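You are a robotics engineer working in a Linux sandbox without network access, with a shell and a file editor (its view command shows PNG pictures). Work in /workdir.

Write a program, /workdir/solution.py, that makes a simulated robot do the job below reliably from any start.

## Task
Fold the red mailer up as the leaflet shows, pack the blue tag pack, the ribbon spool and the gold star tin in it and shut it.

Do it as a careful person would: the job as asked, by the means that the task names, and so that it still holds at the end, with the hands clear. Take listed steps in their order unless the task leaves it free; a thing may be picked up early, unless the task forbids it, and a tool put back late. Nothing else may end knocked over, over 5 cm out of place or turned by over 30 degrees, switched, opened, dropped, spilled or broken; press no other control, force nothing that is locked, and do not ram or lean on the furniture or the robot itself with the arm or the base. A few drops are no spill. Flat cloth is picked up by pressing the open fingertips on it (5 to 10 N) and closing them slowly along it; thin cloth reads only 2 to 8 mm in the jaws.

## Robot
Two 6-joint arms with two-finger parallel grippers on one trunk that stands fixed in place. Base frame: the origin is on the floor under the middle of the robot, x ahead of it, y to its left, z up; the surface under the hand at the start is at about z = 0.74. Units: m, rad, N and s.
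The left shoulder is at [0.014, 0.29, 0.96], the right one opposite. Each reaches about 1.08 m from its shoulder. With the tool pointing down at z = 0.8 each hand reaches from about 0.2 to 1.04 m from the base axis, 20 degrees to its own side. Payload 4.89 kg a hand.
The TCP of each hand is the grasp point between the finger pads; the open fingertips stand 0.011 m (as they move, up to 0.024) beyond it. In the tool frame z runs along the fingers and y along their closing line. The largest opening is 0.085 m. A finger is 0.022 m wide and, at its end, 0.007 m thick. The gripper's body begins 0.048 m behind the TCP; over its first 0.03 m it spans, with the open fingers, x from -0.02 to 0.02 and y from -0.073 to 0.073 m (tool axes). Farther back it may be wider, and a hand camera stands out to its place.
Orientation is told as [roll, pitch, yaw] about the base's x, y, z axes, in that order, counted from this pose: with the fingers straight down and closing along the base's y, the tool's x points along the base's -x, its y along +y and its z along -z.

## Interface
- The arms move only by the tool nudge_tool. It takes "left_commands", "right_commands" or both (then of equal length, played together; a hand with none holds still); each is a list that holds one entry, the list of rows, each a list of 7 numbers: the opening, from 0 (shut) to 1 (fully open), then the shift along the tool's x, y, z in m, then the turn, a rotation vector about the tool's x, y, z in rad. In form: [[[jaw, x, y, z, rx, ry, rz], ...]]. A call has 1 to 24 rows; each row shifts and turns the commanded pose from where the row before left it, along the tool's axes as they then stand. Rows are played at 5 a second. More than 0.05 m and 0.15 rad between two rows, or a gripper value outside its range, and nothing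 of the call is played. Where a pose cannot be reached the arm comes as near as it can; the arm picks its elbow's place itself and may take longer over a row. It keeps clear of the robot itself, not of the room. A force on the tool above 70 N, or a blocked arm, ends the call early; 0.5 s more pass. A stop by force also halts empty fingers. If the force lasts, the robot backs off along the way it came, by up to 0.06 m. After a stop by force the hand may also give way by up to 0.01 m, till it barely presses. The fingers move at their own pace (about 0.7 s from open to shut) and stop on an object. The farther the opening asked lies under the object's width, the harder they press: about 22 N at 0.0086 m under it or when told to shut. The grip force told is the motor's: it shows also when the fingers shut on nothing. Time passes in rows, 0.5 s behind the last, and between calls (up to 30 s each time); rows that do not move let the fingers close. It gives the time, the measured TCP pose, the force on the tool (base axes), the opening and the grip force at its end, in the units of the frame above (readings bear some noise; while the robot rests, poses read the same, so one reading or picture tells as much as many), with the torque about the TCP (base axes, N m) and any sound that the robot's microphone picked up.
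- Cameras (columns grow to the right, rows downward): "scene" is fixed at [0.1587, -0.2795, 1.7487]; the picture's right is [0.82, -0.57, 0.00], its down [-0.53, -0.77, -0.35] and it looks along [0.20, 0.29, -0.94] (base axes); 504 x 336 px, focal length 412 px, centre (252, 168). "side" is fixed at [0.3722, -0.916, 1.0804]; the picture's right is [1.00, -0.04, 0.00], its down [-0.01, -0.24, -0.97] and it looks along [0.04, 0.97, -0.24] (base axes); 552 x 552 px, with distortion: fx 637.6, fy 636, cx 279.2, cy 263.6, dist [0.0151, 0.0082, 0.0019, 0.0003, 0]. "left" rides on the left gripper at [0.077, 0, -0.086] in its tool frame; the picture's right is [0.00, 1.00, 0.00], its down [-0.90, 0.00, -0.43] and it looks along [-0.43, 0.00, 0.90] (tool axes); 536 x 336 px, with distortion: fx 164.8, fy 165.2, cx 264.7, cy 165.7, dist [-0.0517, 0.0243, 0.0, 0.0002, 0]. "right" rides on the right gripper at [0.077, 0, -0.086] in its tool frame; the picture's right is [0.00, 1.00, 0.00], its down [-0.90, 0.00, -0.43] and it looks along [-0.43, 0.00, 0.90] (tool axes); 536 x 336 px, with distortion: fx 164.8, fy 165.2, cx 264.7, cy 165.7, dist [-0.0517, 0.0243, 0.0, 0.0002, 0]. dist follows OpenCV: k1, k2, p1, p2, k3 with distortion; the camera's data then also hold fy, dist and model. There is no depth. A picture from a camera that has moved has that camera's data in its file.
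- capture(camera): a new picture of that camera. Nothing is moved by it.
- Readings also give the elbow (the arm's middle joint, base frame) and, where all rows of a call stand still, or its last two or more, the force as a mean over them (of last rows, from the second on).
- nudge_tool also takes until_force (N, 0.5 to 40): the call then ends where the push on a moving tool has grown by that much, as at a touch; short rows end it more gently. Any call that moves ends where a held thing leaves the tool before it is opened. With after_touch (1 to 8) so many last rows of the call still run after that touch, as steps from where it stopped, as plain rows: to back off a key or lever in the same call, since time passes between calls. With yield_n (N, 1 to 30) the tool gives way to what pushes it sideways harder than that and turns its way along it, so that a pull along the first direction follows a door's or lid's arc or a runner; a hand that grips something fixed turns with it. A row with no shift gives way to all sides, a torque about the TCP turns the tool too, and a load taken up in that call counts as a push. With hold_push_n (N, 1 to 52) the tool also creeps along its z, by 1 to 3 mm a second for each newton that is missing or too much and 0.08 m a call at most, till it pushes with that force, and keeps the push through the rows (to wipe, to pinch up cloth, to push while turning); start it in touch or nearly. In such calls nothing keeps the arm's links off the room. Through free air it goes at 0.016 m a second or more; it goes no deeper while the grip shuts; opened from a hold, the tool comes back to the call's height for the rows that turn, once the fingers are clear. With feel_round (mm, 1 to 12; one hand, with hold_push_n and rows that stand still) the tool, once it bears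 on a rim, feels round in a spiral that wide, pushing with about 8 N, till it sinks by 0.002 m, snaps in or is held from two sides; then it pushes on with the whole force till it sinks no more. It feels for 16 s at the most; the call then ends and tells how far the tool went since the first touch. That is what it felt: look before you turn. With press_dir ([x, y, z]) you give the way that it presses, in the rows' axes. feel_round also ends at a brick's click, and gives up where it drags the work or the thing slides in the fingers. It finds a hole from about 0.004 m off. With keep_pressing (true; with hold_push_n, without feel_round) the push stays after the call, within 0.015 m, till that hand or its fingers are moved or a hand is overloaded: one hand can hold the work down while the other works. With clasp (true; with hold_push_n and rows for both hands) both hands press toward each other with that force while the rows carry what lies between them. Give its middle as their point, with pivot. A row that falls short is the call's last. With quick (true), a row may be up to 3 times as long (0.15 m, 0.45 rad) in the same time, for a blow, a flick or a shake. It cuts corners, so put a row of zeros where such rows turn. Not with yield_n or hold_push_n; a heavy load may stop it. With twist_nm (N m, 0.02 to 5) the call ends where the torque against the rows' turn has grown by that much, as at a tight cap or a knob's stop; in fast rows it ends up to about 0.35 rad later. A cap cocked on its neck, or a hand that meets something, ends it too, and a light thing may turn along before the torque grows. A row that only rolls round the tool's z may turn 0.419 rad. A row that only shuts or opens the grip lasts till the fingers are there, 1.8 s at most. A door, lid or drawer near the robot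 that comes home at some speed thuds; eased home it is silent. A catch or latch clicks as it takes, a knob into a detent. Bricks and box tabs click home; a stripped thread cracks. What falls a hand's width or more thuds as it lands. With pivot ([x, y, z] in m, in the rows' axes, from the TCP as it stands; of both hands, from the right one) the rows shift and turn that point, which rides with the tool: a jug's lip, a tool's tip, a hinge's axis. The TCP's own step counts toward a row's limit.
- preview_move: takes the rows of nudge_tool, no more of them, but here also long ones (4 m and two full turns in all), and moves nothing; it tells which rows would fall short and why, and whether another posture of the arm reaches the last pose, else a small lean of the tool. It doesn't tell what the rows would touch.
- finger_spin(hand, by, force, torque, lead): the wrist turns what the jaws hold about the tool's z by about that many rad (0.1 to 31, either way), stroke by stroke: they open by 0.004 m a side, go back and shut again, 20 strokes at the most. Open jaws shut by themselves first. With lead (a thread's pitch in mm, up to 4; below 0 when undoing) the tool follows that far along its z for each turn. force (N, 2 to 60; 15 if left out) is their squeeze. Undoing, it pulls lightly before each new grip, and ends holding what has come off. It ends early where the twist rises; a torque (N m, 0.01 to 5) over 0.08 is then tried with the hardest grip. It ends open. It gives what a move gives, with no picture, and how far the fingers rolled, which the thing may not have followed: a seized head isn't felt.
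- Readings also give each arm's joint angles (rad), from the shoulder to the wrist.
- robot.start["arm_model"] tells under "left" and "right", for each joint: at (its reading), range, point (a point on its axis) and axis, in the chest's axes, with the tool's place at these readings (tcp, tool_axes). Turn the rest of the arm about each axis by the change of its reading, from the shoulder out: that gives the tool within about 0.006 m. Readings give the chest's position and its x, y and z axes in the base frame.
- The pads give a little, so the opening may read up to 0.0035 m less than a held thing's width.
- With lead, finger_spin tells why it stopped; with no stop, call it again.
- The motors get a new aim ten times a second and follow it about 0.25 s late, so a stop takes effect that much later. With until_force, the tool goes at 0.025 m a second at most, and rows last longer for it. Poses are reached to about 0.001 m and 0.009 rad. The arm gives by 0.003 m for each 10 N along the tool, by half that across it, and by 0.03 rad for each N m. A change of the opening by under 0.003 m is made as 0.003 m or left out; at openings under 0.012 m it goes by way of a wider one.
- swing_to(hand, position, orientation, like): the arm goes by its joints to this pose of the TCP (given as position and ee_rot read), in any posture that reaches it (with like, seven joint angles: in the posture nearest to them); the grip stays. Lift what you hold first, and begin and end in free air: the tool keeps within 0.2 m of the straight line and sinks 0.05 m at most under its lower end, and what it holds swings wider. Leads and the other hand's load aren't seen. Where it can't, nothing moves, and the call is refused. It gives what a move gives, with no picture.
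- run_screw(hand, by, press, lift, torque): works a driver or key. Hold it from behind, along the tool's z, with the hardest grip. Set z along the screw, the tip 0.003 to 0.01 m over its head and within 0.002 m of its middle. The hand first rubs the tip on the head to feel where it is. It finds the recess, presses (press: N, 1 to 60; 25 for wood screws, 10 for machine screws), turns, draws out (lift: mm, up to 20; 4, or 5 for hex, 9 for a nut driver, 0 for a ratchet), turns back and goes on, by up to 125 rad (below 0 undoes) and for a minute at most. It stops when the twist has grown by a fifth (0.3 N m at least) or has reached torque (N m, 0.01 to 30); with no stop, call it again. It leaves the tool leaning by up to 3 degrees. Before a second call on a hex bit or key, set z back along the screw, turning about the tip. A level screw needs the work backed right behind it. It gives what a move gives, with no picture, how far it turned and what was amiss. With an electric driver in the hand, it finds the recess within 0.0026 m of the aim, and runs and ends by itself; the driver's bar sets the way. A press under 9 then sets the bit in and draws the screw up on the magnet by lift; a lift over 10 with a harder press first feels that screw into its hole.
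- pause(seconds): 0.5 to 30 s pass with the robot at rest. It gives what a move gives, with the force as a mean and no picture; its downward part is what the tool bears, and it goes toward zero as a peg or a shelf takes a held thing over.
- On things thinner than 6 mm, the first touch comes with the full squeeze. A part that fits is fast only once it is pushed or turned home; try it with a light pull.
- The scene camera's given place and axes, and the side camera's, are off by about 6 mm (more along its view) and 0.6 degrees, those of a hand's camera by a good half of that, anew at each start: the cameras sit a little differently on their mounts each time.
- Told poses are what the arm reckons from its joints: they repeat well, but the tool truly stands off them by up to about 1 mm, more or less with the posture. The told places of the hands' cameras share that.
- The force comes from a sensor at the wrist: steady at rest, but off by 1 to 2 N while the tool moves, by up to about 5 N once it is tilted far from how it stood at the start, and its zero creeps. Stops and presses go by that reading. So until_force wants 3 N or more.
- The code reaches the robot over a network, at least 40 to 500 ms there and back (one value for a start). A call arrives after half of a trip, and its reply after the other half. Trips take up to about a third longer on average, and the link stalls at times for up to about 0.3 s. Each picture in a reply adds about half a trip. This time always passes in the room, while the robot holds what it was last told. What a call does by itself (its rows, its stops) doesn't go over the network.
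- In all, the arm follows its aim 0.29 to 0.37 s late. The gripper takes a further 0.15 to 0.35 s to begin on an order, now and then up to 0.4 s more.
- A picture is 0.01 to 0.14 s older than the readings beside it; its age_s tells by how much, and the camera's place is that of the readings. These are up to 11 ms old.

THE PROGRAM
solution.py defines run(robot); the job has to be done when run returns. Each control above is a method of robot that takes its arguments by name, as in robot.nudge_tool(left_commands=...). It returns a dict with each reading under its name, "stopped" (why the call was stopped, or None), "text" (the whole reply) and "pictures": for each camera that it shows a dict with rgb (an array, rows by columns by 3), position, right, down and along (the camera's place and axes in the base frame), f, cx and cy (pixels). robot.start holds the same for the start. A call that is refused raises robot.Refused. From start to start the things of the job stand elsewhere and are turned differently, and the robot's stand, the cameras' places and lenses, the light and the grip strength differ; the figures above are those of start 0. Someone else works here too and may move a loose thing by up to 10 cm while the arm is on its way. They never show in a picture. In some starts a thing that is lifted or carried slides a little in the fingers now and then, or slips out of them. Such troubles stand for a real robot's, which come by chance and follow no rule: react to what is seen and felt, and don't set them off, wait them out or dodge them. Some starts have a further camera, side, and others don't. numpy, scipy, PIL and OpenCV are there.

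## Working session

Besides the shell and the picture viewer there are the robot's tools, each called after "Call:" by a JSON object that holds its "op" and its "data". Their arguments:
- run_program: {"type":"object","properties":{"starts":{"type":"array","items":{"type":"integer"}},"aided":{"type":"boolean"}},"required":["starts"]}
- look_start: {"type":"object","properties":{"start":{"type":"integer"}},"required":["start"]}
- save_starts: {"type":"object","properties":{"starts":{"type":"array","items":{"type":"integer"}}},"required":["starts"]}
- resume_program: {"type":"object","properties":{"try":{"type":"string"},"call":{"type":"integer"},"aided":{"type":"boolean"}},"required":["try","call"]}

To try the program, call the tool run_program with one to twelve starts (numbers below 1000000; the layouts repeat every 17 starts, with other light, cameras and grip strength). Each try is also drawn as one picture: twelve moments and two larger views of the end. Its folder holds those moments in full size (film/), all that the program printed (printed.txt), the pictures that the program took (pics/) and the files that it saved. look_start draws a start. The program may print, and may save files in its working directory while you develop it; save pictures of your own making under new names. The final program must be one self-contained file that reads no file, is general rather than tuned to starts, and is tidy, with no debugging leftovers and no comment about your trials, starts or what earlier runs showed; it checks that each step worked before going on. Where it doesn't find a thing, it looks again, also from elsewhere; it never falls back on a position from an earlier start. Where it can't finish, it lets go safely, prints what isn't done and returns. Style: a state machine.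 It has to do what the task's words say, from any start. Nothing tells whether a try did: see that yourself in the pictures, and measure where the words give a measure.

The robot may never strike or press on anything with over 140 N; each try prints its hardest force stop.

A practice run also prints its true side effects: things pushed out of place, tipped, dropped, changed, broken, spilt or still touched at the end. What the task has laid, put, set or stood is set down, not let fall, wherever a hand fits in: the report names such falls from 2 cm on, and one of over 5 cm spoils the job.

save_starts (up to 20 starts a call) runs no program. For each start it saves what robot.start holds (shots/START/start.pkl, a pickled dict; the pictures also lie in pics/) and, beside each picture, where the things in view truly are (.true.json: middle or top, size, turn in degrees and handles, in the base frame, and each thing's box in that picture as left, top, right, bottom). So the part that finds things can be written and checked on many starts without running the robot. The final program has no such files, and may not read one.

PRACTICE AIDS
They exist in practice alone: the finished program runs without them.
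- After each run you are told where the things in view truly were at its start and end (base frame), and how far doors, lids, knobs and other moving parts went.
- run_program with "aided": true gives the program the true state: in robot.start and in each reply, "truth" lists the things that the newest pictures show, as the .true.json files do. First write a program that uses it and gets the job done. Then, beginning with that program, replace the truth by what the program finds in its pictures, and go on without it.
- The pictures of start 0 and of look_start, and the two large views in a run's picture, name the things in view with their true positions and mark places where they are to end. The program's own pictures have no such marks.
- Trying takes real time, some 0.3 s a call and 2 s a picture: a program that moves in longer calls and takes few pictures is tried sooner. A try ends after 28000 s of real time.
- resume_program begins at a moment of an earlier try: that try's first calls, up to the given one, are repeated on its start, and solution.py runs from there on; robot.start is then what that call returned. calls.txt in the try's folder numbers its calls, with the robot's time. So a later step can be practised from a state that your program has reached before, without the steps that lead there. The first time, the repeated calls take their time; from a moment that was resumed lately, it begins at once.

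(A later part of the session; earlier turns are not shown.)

```bash
cd /workdir && cat dev/src/21_eyes* dev/src/30_arms*
```

```text
class Eyes:
    """Fits the mailer's outline to pictures and learns how the cameras sit on their mounts."""

    LOOSE = vec(5, 5, 10, 0.5, 0.5, 0.5, 0.3)
    TIGHT = vec(0.4, 0.4, 0.4, 0.06, 0.06, 0.06, 0.1)

    def __init__(self):
        self.mounts = {camera: np.zeros(7) for camera in ('scene', 'side', 'left', 'right')}

    def project(self, picture, points):
        return picture.project(points, self.mounts[picture.camera])

    def silhouette(self, picture, poses):
        borders = [PANELS[name].border @ axes.T + origin for name, (axes, origin) in poses.items()]
        pixels = self.project(picture, np.concatenate(borders))
        return picture.paint(np.split(pixels, np.cumsum([len(b) for b in borders])[:-1]))

    def overlap(self, pictures, shape):
        poses = unfold(shape)
        return sum(total(p.card, self.silhouette(p, poses)) for p in pictures)

    def agreement(self, pictures, shape):
        """How well the card's red ends at the shape's outline, from -1 to 1."""
        poses, votes = unfold(shape), []
        for picture in pictures:
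            mask = self.silhouette(picture, poses).astype(np.float32)
            votes += [((cv2.blur(mask, (7, 7)) - cv2.blur(mask, (23, 23))) * picture.card).ravel()]
        votes = np.concatenate(votes)
        return votes.sum() / max(np.abs(votes).sum(), 100)

    def plan_view(self, picture, image, low, high, cell, height=0.0):
        """An image resampled onto a level plane; rows run along x, columns along y."""
        xs, ys = (np.arange(a, b, cell) for a, b in zip(low, high))
        grid = np.stack(np.broadcast_arrays(xs[:, None], ys[None], height), axis=-1)
        return sample(image, self.project(picture, grid))

    def find_blank(self, pictures):
        """Searches the whole table for the flat blank."""
        low, high, cell, reach = vec(-200, -1000), vec(1500, 1000), 8.0, 44
        view = sum(self.plan_view(p, p.card, low, high, cell, 3.0) for p in pictures)
        best, top = None, -np.inf
        for yaw in range(-180, 180, 4):
            stencil = np.zeros((2 * reach + 1,) * 2, np.float32)
            for panel in PANELS.values():
                cells = (panel.border @ turn(Z, yaw).T)[:, 1::-1] / cell + reach
                cv2.fillPoly(stencil, [np.round(cells).astype(np.int32)], 1)
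            _, value, _, (column, row) = cv2.minMaxLoc(cv2.filter2D(view, -1, stencil))
            if value > top:
                best, top = flat_blank(low[0] + row * cell, low[1] + column * cell, yaw), value
        return self.settle(pictures, best, {})

    def settle(self, pictures, shape, folds, roam=False):
        """Rough fit by area; folds maps each uncertain fold to its possible range."""
        def score(trial):
            return self.overlap(pictures, trial)

        if roam:
            shifts = range(-120, 121, 30)
            shape = max((dict(shape, x=shape['x'] + dx, y=shape['y'] + dy, yaw=shape['yaw'] + da)
                         for dx in shifts for dy in shifts for da in (-30, 0, 30)), key=score)
        for _ in range(2):
            for name, (low, high) in folds.items():
                expected = shape[name]
                shape = max((dict(shape, **{name: a}) for a in [expected, *range(low, high + 1, 6)]),
                            key=lambda trial: score(trial) - 0.5 * abs(trial[name] - expected))
            shape = climb(score, shape, {'x': 12, 'y': 12, 'yaw': 4})[0]
        return shape

    def edges(self, picture, shape, reach):
        """Pairs points of the shape's silhouette with the card's edges in a picture."""
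        poses = unfold(shape)
        names, local, inward = [], [], []
        for index, (name, (axes, origin)) in enumerate(poses.items()):
            panel = PANELS[name]
            sight = (picture.eye - origin) @ axes - panel.points
            out = np.cross(panel.directions, Z)
            face = np.where(sight[:, 2] * (sight * out).sum(axis=1) < 0, 1, -1)
            point = panel.points + np.outer(face, HALF_CARD * Z)
            names.append(np.full(len(point), index))
            local.append(np.stack([point, point + panel.directions], axis=1))
            inward.append(panel.points - out)
        names, local, inward = map(np.concatenate, (names, local, inward))
        at, ahead, inside = (self.project(picture, place_points(poses, names, points))
                             for points in (local[:, 0], local[:, 1], inward))
        normal = unit((ahead - at)[:, ::-1] * (1, -1) + 1e-9)
        normal *= np.sign(((at - inside) * normal).sum(axis=1, keepdims=True))
        covered = self.silhouette(picture, poses)
        keep = np.max([sample(covered, at + d * normal, 1) for d in (2, 3.5)], axis=0) < 0.3
        names, local, at, normal = names[keep], local[keep, 0], at[keep], normal[keep]

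        offsets = np.arange(-reach, reach + 0.1, 0.5)

        def along(image, shift):
            return sample(image, at[:, None] + (offsets + shift)[:, None] * normal[:, None])

        slope = along(picture.light, 0.6) - along(picture.light, -0.6)
        valid = ((np.maximum(along(picture.card, -2), along(picture.card, -4)) > 0.5)
                 & (along(picture.card, 2) < -0.5))
        peak = np.argmax(slope * valid, axis=1).clip(1, len(offsets) - 2)
        rows = np.arange(len(peak))
        a, b, c = (slope[rows, peak + k] for k in (-1, 0, 1))
        found = valid[rows, peak] & (b > 0.06) & (b >= a) & (b > c)
        offset = offsets[peak] + 0.25 * (c - a) / np.maximum(2 * b - a - c, 1e-6)
        target = (at * normal).sum(axis=1) + offset
        return names[found], local[found], normal[found], target[found]

    def refine(self, pictures, shape, folds, learn=False):
        """Fine fit by edges; returns the shape and how uncertain its free values are."""
        free = [*PLACE, *folds]
        cameras = sorted({p.camera for p in pictures})
        play = self.LOOSE if learn else self.TIGHT
        prior = np.concatenate([[shape[name] for name in free]]
                               + [self.mounts[c] * (not learn) for c in cameras])
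        spread = np.concatenate([[30, 30, 10], [15] * len(folds)] + [play] * len(cameras))
        state = np.concatenate([prior[:len(free)]] + [self.mounts[c] for c in cameras])
        kept = dict(self.mounts)

        def unpack(values):
            self.mounts.update(zip(cameras, values[len(free):].reshape(-1, 7)))
            return dict(shape, **dict(zip(free, values)))

        def misses(values, pairs):
            poses = unfold(unpack(values))
            return np.concatenate([
                (self.project(p, place_points(poses, names, local)) * normal).sum(axis=1)
                + self.mounts[p.camera][6] - target
                for p, (names, local, normal, target) in zip(pictures, pairs)])

        for reach, slack in ((9, 4), (6, 2), (4, 1), (3, 0.6), (3, 0.5)):
            pairs = [self.edges(p, unpack(state), reach) for p in pictures]
            base = misses(state, pairs)
            slopes = np.stack([(misses(state + step, pairs) - base) / 0.01
                               for step in 0.01 * np.eye(len(state))], axis=1)
            change = np.zeros(len(state))
            for _ in range(5):
                weight = 1 / (1 + ((base + slopes @ change) / slack) ** 2) / 0.7 ** 2
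                stiffness = slopes.T @ (weight[:, None] * slopes) + np.diag(spread ** -2.0)
                change = -np.linalg.solve(
                    stiffness, slopes.T @ (weight * base) + (state - prior) / spread ** 2)
            state = state + change
        shape = unpack(state)
        if not learn:
            self.mounts = kept
        return shape, dict(zip(free, np.sqrt(np.diag(np.linalg.inv(stiffness)))))

    def find_good(self, pictures, good, low=(100, -800), high=(1100, 800)):
        """The spot that stands out most in the good's colour, and by how much."""
        cell = 2.5
        dx, dy = cell * np.mgrid[-24:25, -24:25]
        radius, sector = np.hypot(dx, dy), np.degrees(np.arctan2(dy, dx)) // 45
        rim = good.width / 2 if good.round else np.hypot(good.width, good.length) / 2
        around = (radius > rim + 6) & (radius < rim + 14)
        body = (radius > 9) & (radius < good.width / 2 - 3)
        best, top = None, -np.inf
        for picture in pictures:
            view = self.plan_view(picture, picture.colour[good.colour], low, high, cell, 22.0)

            def mean(mask):
                return cv2.filter2D(view, -1, (mask / mask.sum()).astype(np.float32))

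            inside = np.min([mean(body & (sector // 2 == k)) for k in range(-2, 2)], axis=0)
            score = inside - np.max([mean(around & (sector == k)) for k in range(-4, 4)], axis=0)
            if good.colour == 'white':
                score = np.minimum(2 * score, inside - mean(radius < 4))
            seen = self.plan_view(picture, np.ones(picture.red.shape), low, high, cell, 22.0)
            score *= ndimage.minimum_filter(seen, int(2 * rim / cell))
            _, value, _, (column, row) = cv2.minMaxLoc(score)
            if value > top:
                best, top = vec(low[0] + row * cell, low[1] + column * cell, BOARD), value
        return best, top

    def fit_good(self, pictures, good, near, heights):
        """Fits a good's edges to close pictures; gives its foot, its heading and the contrast."""
        def score(trial):
            axes = turn(Z, trial['yaw'])
            foot = good.points @ axes.T + vec(trial['x'], trial['y'], trial['z'])
            normals, contrast = good.normals @ axes.T, []
            for picture in pictures:
                facing = (normals * (picture.eye - foot)).sum(axis=1, keepdims=True) > 0
                points = np.concatenate([foot + THICKNESS * Z, foot + THICKNESS * Z * ~facing])
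                at = self.project(picture, points)
                across = unit(self.project(picture, points + np.tile(normals, (2, 1))) - at)
                step = [sample(picture.tone[..., k], at + across, np.nan)
                        - sample(picture.tone[..., k], at - across, np.nan) for k in range(3)]
                contrast.append(np.nan_to_num(np.linalg.norm(step, axis=0)) ** 0.5)
            return np.mean(contrast)

        steps = {'x': 3, 'y': 3} if good.round else {'x': 3, 'y': 3, 'yaw': 4}
        fits = []
        for z in heights:
            guesses = sorted((dict(x=near[0] + dx, y=near[1] + dy, z=z, yaw=yaw)
                              for dx in range(-8, 9, 4) for dy in range(-8, 9, 4)
                              for yaw in ([0] if good.round else range(0, 180, 10))), key=score)
            fits += [climb(score, guess, steps) for guess in guesses[-3:]]
        best, top = max(fits, key=lambda fit: fit[1])
        return vec(best['x'], best['y'], best['z']), best['yaw'], top

    def find_room(self, pictures, shape, goods):
        """A place for the mailer that both arms work well at, on the table and clear of things."""
        low, high, cell = vec(-100, -900), vec(1500, 900), 10.0
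        table = sum(self.plan_view(p, np.where(p.plain | p.red, 1, np.where(p.dark, -0.3, -1)),
                                   low, high, cell) for p in pictures) > 0
        table = ndimage.binary_closing(table, iterations=4)
        poses = unfold(shape)
        leaflet = np.zeros(table.shape, bool)
        for p in pictures:
            blank = cv2.dilate(self.silhouette(p, poses), np.ones((15, 15), np.uint8))
            leaflet |= self.plan_view(p, p.red & (blank == 0), low, high, cell) > 0.9
        leaflet = ndimage.binary_opening(leaflet)
        things = np.zeros(table.shape, bool)
        for foot in goods:
            things[tuple(np.round((foot[:2] - low) / cell).astype(int))] = True

        rests = [(0, -160), (60, -160), (150, -100), (265, -30), (265, 30)]
        sweep = [(0, 150), (150, 150), (260, 90), (390, 0)]
        spread = [(150, -130), (243, -60), (270, -40), (270, 40), (243, 60), (90, -130)]
        needs = [(~table, rests, 20), (leaflet, sweep, 70), (things, spread, 85)]
        places = np.array([(x, y, yaw) for x in range(460, 781, 10) for y in range(-100, 341, 10)
                           for yaw in range(-110, -69, 5)], float)
        cost = (((places - (620, 130, -90)) / (100, 150, 12)) ** 2).sum(axis=1)
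        cost += (((places[:, :2] - (shape['x'], shape['y'])) / 250) ** 2).sum(axis=1)
        c, s = cos(places[:, 2]), sin(places[:, 2])
        for obstacles, points, margin in needs:
            if obstacles.any():
                room = cell * ndimage.distance_transform_edt(~obstacles)
                for x, y in points + [(-x, y) for x, y in points]:
                    at = places[:, :2] + np.stack([c * x - s * y, s * x + c * y], axis=1)
                    free = sample(room, ((at - low) / cell)[:, ::-1])
                    cost += (np.maximum(margin - free, 0) / 8) ** 2
        return places[np.argmin(cost)]


def place_points(poses, indices, points):
    """Blank points of the panels with these indices, moved to where the panels are."""
    axes, origins = (np.array(column)[indices] for column in zip(*poses.values()))
    return np.einsum('nij,nj->ni', axes, points) + origins


# -------------------------------------------------------------------------------- moving

Pose = namedtuple('Pose', 'tip axes gap', defaults=(None, None))
OPEN = 85.0
HANGING = np.diag([-1.0, 1.0, -1.0])


def overhang(gap):
    """How far the fingertips stand beyond the TCP."""
    return np.sqrt(57.5 ** 2 - (gap / 2 - 5.7) ** 2) - 33


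def pointing(along, camera):
    """Tool axes with the fingers along one direction and the camera toward another."""
    z = unit(along)
    x = unit(camera - z * (camera @ z))
    return np.stack([x, np.cross(z, x), z], axis=1)


def leaning(side, outward, forward=0, camera=-Y):
    """Tool axes of a hanging hand whose wrist leans to its own side and to the front."""
    return turn(X, forward) @ pointing(-side * sin(outward) * X - cos(outward) * Z, camera)


def rows_between(poses):
    rows = []
    for a, b in zip(poses, poses[1:]):
        shift = (b.tip - overhang(b.gap) * b.axes[:, 2]) - (a.tip - overhang(a.gap) * a.axes[:, 2])
        twist = Rotation.from_matrix(a.axes.T @ b.axes).as_rotvec()
        rows.append(vec(np.clip(b.gap / OPEN, 0, 1), *(shift @ a.axes / 1000), *twist).tolist())
    return [rows]


class Arms:
    """Moves the fingertips through poses in a chosen frame; None in a pose means unchanged."""

    def __init__(self, robot):
        self.robot, self.reading = robot, robot.start
        self.frame = np.eye(3), np.zeros(3)
        self.aim = {side: Pose(None, None, min(self.width(side), OPEN)) for side in HAND}
        self.clicks = 0
        for side in HAND:
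            self.rebase(side)

    def call(self, tool, **arguments):
        try:
            return getattr(self.robot, tool)(**arguments)
        except self.robot.Refused as refusal:
            raise Setback(f'{tool} was refused: {refusal}') from None

    def picture(self, camera):
        return Picture(camera, self.call('capture', camera=camera)['pictures'][camera])

    def wait(self, seconds):
        self.reading = self.call('pause', seconds=seconds)

    def read(self, side, name):
        return np.array(self.reading[f'{HAND[side]}_{name}'], float)

    def width(self, side):
        return 1000 * self.read(side, 'grip_width')

    def force(self, side):
        return self.read(side, 'contact_force') @ self.frame[0]

    def rebase(self, side):
        """Counts the next move from where the hand really is."""
        axes = Rotation.from_euler('xyz', self.read(side, 'ee_rot')).as_matrix() @ HANGING
        gap = self.aim[side].gap
        tcp = 1000 * self.read(side, 'position') - TABLE
        self.aim[side] = Pose(tcp + overhang(gap) * axes[:, 2], axes, gap)

    def pose(self, side):
        (axes, origin), aim = self.frame, self.aim[side]
        return Pose((aim.tip - origin) @ axes, axes.T @ aim.axes, aim.gap)

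    def plan(self, paths, step):
        """Cuts the hands' paths into equal numbers of short steps in the table's frame."""
        axes, origin = self.frame
        steps = {side: [self.aim[side]] for side in paths}
        for goals in zip(*paths.values()):
            legs, count = [], 1
            for side, goal in zip(paths, goals):
                start = steps[side][-1]
                shift = axes @ goal.tip + origin - start.tip
                twist = np.zeros(3) if goal.axes is None else Rotation.from_matrix(
                    start.axes.T @ axes @ goal.axes).as_rotvec()
                widen = 0 if goal.gap is None else goal.gap - start.gap
                legs.append((side, start, shift, twist, widen))
                count = max(count, (np.linalg.norm(shift) + abs(widen) / 7) / step,
                            np.linalg.norm(twist) / 0.141)
            count = int(np.ceil(count))
            for side, start, shift, twist, widen in legs:
                for share in np.arange(1, count + 1) / count:
                    turned = start.axes @ Rotation.from_rotvec(share * twist).as_matrix()
                    steps[side].append(
                        Pose(start.tip + share * shift, turned, start.gap + share * widen))
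        return steps

    def move_both(self, paths, step=40, laden=False, **options):
        """Plays the paths together and tells whether a touch ended them."""
        steps = self.plan(paths, step)
        done, count = 0, len(next(iter(steps.values()))) - 1
        while done < count:
            batch = {side: [self.aim[side], *steps[side][done + 1:done + 25]] for side in steps}
            self.reading = self.call('nudge_tool', **options, **{
                f'{HAND[side]}_commands': rows_between(poses) for side, poses in batch.items()})
            stop, text = self.reading['stopped'] or '', self.reading['text']
            self.clicks += text.count('click')
            short = 'out of reach' in text
            for side, poses in batch.items():
                self.aim[side] = poses[-1]
                if stop or short or 'hold_push_n' in options:
                    self.rebase(side)
            expect(not short, 'a pose is out of reach')
            if 'held thing left' in stop and not laden:
                done += max(1, int(re.search(r'row (\d+)', stop)[1]) - 1)
            elif 'as much as was asked' in stop:
                return True
            else:
                expect(not stop, stop)
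                done += 24
        return False

    def move(self, side, poses, **options):
        return self.move_both({side: poses}, **options)

    def glide_both(self, paths, **options):
        """A move that ends at rest in free air."""
        self.move_both({side: [*poses, poses[-1]] for side, poses in paths.items()}, **options)
        for side in paths:
            self.rebase(side)

    def glide(self, side, poses, **options):
        self.glide_both({side: poses}, **options)

    def grip(self, side, gap, rows=4):
        """Opens or shuts the fingers where they are."""
        self.move(side, [self.pose(side)._replace(gap=gap)] * rows)

    def press(self, side, force, rows, gap=None, **options):
        """Presses straight down with a force."""
        here = self.pose(side)
        self.move(side, [Pose(here.tip, None, gap)] * rows, hold_push_n=force,
                  press_dir=(-Z @ here.axes).tolist(), **options)

    def reaches(self, side, poses):
        steps = self.plan({side: poses}, 40)[side]
        steps = [steps[k] for k in np.linspace(0, len(steps) - 1, 13).round().astype(int)]
        try:
            reply = self.call('preview_move', **{f'{HAND[side]}_commands': rows_between(steps)})
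        except Setback:
            return False
        return 'would fall short' not in reply['text']
```

```bash
cd /workdir && cat dev/src/40_paths* dev/src/50_bench*
```

```text
# --------------------------------------------------------------------------------- paths

SIDE_GRIP_Y = -18.0


def parked(side):
    """Clear of the mailer, with the camera on it."""
    return Pose(vec(side * 170, -50, 200), leaning(side, 30, 8), 0)


class Edge:
    """A flat panel's free edge, worked with the inner face of the outer finger."""

    TILT = 10

    def __init__(self, hinge, outward, length, camera):
        self.hinge, self.outward, self.length = vec(*hinge, HALF_CARD), outward, length
        self.axes = pointing(-sin(self.TILT) * outward - cos(self.TILT) * Z, camera)
        self.across = cos(self.TILT) * outward - sin(self.TILT) * Z

    def point(self, angle, radius, under=0.0):
        along = cos(angle) * self.outward + sin(angle) * Z
        normal = sin(angle) * self.outward - cos(angle) * Z
        return self.hinge + radius * along + under * normal

    def finger(self, point, gap):
        return Pose(point - self.across * gap / 2, self.axes, gap)


def pinching(hinge, outward, angle, radius, camera, gap=0):
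    """Fingers over the end of a panel that stands at an angle to the table."""
    along = cos(angle) * outward + sin(angle) * Z
    return Pose(hinge + radius * along, pointing(-along, camera), gap)


def carrying_lid(side, angle):
    """The flap pinched, with the back wall and the lid raised in one line."""
    ridge = vec(side * 15, WALL_Y, HALF_CARD) + 193.6 * vec(0, cos(angle), sin(angle))
    return pinching(ridge, Y, 80 + 0.35 * angle, 44, side * X)


def carrying_side(side, angle, inner, radius=32, gap=0):
    """The inner wall pinched, with the outer wall raised."""
    rim = vec(side * SIDE_X, SIDE_GRIP_Y, HALF_CARD) + 79.5 * vec(side * cos(angle), 0, sin(angle))
    return pinching(rim, side * X, inner, radius, -Y, gap)


def poking(root, side, inward, angle, radius, axes, clear=0):
    """Shut fingers on the outer face of a tab that swings about an upright hinge."""
    normal = side * sin(angle) * X - cos(angle) * inward
    reach = HALF_CARD + 11 * abs(normal[1]) + 3 * abs(normal[0]) + clear
    along = side * cos(angle) * X + sin(angle) * inward
    return Pose(root + radius * along + reach * normal, axes, 0)


def poking_ear(side, end, angle, clear=0):
    wall = np.interp(angle, (60, 150), (88, 82))
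    root = vec(side * EAR_X, end * (WALL_Y + 11 * cos(wall)), HALF_CARD + 11 * sin(wall))
    inward = vec(0, -end * sin(wall), cos(wall))
    return poking(root, side, inward, angle, 42, leaning(side, 47), clear)


def poking_wing(side, angle, clear=0):
    radius = np.interp(angle, (0, 60, 150), (50, 48, 44))
    root = vec(side * WING_X, WALL_Y, 125)
    return poking(root, side, -Y, angle, radius, leaning(side, 68), clear)


def straddling_side(side, outer, inner, forward=0):
    """One fingertip at each of two points (x, z) of the section through a side wall."""
    (x, z), (dx, dz) = (vec(*outer) + inner) / 2, vec(*outer) - inner
    dz /= cos(forward)
    return Pose(vec(side * x, 0.8 * forward, z + 11 * sin(forward)),
                leaning(side, np.degrees(np.arctan2(-dz, dx)), forward), np.hypot(dx, dz))


def rolling(side, angle, radius, height, forward=25):
    """One finger backs the outer wall; the other turns the inner wall down from upright."""
    rim = np.interp(angle, (0, 130, 180), (0, 14, 60))
    contact = (vec(SIDE_X - 7.3 * sin(rim), 74.4 + 7.3 * cos(rim))
               + radius * vec(-sin(angle), cos(angle)) + HALF_CARD * vec(cos(angle), sin(angle)))
    return straddling_side(side, (96, height), contact, forward)


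def on_lid(lid, along, inward):
    """A point (y, z) given along the lid from its hinge and inward from its plane."""
    return LID_HINGE[1:] + along * vec(-sin(lid), cos(lid)) - inward * vec(cos(lid), sin(lid))


def on_flap(lid, flap, radius, off=HALF_CARD):
    return on_lid(lid, LID + radius * cos(flap) + off * sin(flap),
                  radius * sin(flap) - off * cos(flap))


def straddling_lid(side, back, front, outward=20):
    """One fingertip at each of two points (y, z) of the section through the lid."""
    span = back - front
    tilt = np.degrees(np.arctan2(span[1], span[0]))
    tip = vec(side * 10, *(back + front) / 2) + 11 * sin(outward) * turn(X, tilt)[:, 2]
    return Pose(tip, leaning(side, outward, tilt, side * X), np.hypot(*span))


def bending_flap(side, lid, flap):
    front = on_flap(lid, flap, np.interp(flap, (50, 107), (54, 42)),
                    HALF_CARD + 7 * max(0, cos(flap)))
    return straddling_lid(side, front + 54 * vec(cos(lid), sin(lid)), front)


def lowering_lid(side, lid, flap, behind, radius):
    """One finger lowers the lid, the other keeps the flap turned in."""
    return straddling_lid(side, on_lid(lid, LID - behind, -HALF_CARD), on_flap(lid, flap, radius))


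def pressing_lid(side, lid, behind, span):
    back = on_lid(lid, LID - behind, -HALF_CARD)
    return straddling_lid(side, back, back - span)


# ---------------------------------------------------------------------------- basic skills

class Bench:
    """What is known of the mailer, and the skills that several states share."""

    def __init__(self, robot):
        self.arms, self.eyes = Arms(robot), Eyes()
        self.shape = None
        self.loose = set()
        self.holder = None

    def pictures(self, cameras=('scene', 'left', 'right')):
        return [self.arms.picture(camera) for camera in cameras]

    def adopt(self, shape):
        self.shape, self.arms.frame = shape, frame_of(shape)

    def look(self, folds=None, cameras=('scene', 'left', 'right')):
        """Measures the mailer; folds maps each changed fold to (lowest, expected, highest)."""
        folds = folds or {}
        self.loose |= set(folds)
        guess = dict(self.shape, **{name: span[1] for name, span in folds.items()})
        ranges = {name: span[::2] for name, span in folds.items()}
        for roam in (False, True):
            pictures = self.pictures(('scene', 'left', 'right') if roam else cameras)
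            shape = self.eyes.settle(pictures, guess, ranges, roam)
            shape, doubt = self.eyes.refine(pictures, shape, sorted(self.loose))
            if self.eyes.agreement(pictures, shape) > 0.6 and max(doubt[k] for k in PLACE) < 2:
                return self.adopt(shape)
        raise Setback('the mailer does not look as it should')

    def park(self, *sides):
        for side in sides:
            tip = self.arms.pose(side).tip
            if np.linalg.norm(tip - parked(side).tip) > 8:
                self.arms.glide(side, [Pose(vec(*tip[:2], max(tip[2], 130))), parked(side)])

    def pin(self, side, spot, axes, force=30, height=2 * HALF_CARD):
        """Holds the mailer down with shut fingers until that hand moves again."""
        low = height + 3 + 7 * np.hypot(*axes[:2, 2])
        self.arms.glide(side, [Pose(vec(*spot, height + 16), axes, 0), Pose(vec(*spot, low))])
        self.arms.press(side, force, 4, keep_pressing=True)
        self.holder = side, 'pin'
        expect(self.arms.force(side)[2] > force / 2, 'the holding hand bears on nothing')

    def unpin(self):
        """Takes the holding hand off the mailer and returns its side."""
        (side, way), self.holder = self.holder, None
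        here = self.arms.pose(side)
        if way == 'astride':
            self.arms.grip(side, 30)
            self.arms.glide(side, [Pose(here.tip - 30 * here.axes[:, 2])])
            self.arms.glide(side, [Pose(here.tip - 110 * here.axes[:, 2])])
        else:
            self.arms.glide(side, [Pose(here.tip + 32 * Z)], step=16)
        if way == 'floor':
            self.arms.glide(side, [Pose(vec(0, -15, 40)), Pose(vec(side * 150, -15, 140))])
        return side

    def clear(self):
        if self.holder:
            self.unpin()
        self.park(LEFT, RIGHT)

    def hold(self, side, way):
        """One hand holds the mailer in the named way, the other waits and looks."""
        if self.holder == (side, way):
            return
        self.clear()
        if way == 'strip':
            self.pin(side, (side * 160, 0), leaning(side, 32), 35)
        elif way == 'floor':
            self.arms.glide(side, [Pose(vec(side * 150, -15, 140), leaning(side, 40)),
                                   Pose(vec(0, -15, 40))])
            self.pin(side, (0, 30), leaning(side, 40))
        elif way == 'inside':
            axes = leaning(side, 15, camera=side * X)
            self.arms.glide(side, [Pose(vec(side * 46, -10, 130), axes),
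                                   Pose(vec(side * 46, -8, 40))])
            self.pin(side, (side * 46, -8), axes)
        elif way == 'rim':
            axes = leaning(side, 24, camera=side * X)
            self.arms.glide(side, [Pose(vec(side * 130, -30, 125), axes)])
            self.pin(side, (side * 97, -15), axes, 35, 74)
        else:
            self.sit_astride(side)
        self.holder = side, way
        self.look(cameras=('left', 'right'))

    def sit_astride(self, side):
        """Grips a finished side wall and presses on its rim with the palm."""
        axes = leaning(side, 0, 27)
        self.arms.glide(side, [Pose(vec(side * 90, -3, 21) - back * axes[:, 2], axes, 30)
                               for back in (110, 4)])
        self.arms.press(side, 10, 6)
        self.arms.grip(side, 0, 6)
        self.arms.press(side, 25, 4, keep_pressing=True)
        expect(6 < self.arms.width(side) < 15, 'the side wall is not between the fingers')

    def crease(self, side, edge, preload=9):
        """Pushes against a flat panel's edge and lifts it by friction until its crease gives."""
        gap = 25.5
        foot = edge.point(0, edge.length + 7, HALF_CARD)
        self.arms.glide(side, [edge.finger(foot + height * Z, gap) for height in (30, 6)])
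        touched = self.arms.move(side, [edge.finger(foot - 4 * Z, gap)], step=3, until_force=3)
        level = self.arms.pose(side).tip[2] + edge.across[2] * gap / 2
        expect(touched and level < 4, 'no free table beside the edge')

        def at(angle, push, sink=0.0):
            point = edge.point(angle, edge.length - push) + (level - HALF_CARD - sink) * Z
            return edge.finger(point, gap)

        self.arms.move(side, [at(0, push, 1) for push in (-3, 0, preload / 2, preload, preload)]
                       + [at(a, preload, 0.5)
                          for a in (1, 2.5, 4.5, 7, 10, 14, 18, 23, 28, 34, 40, 46, 52, 58)])
        self.arms.glide(side, [at(a, preload) for a in (50, 40, 32)] + [at(30, -12)])

    def push_up(self, side, edge, angle, depth):
        """Gets a finger under a creased panel and pushes it up."""
        gap = 42.5
        beside = edge.point(0, edge.length + 8)
        path = [edge.finger(beside + height * Z, gap) for height in (25, 5)]
        for a in [*range(15, angle, 8), angle]:
            deep = np.interp(a, (15, 40, 80), (10, 12, depth)) * edge.axes[:, 2]
            path.append(edge.finger(edge.point(a, edge.length, HALF_CARD) + deep, gap))
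        self.arms.move(side, path)

    def take_edge(self, side, edge):
        """Pushes a creased panel nearly upright and pinches it."""
        self.push_up(side, edge, 80, 22)
        point = edge.point(80, edge.length - 22)
        self.arms.move(side, [Pose(point - (gap / 2 - HALF_CARD) * edge.across, None, gap)
                              for gap in (34, 25.5, 17, 8.5)] + [Pose(point, None, 0)] * 5)
        self.expect_card(side)

    def expect_card(self, side):
        expect(1.5 < self.arms.width(side) < 6, 'the card is not between the fingers')

    def let_go(self):
        """Opens both hands a little, draws them back the way they point and parks them."""
        self.holder = None
        for side in HAND:
            try:
                self.arms.rebase(side)
                here, width = self.arms.pose(side), self.arms.width(side)
                if np.linalg.norm(here.tip - parked(side).tip) > 8:
                    self.arms.grip(side, min(OPEN, width + 18) if width > 1 else 0)
                    self.arms.glide(side, [Pose(here.tip - 70 * here.axes[:, 2])], step=20)
                    tip = self.arms.pose(side).tip
                    over = tip[1] > -20 and abs(tip[0]) < 170
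                    if over:
                        self.arms.glide(side, [Pose(vec(*tip[:2], 285)),
                                               Pose(vec(side * 190, -30, 285))])
                self.park(side)
            except Setback as setback:
                print(f'the {HAND[side]} hand could not get clear: {setback}')
```

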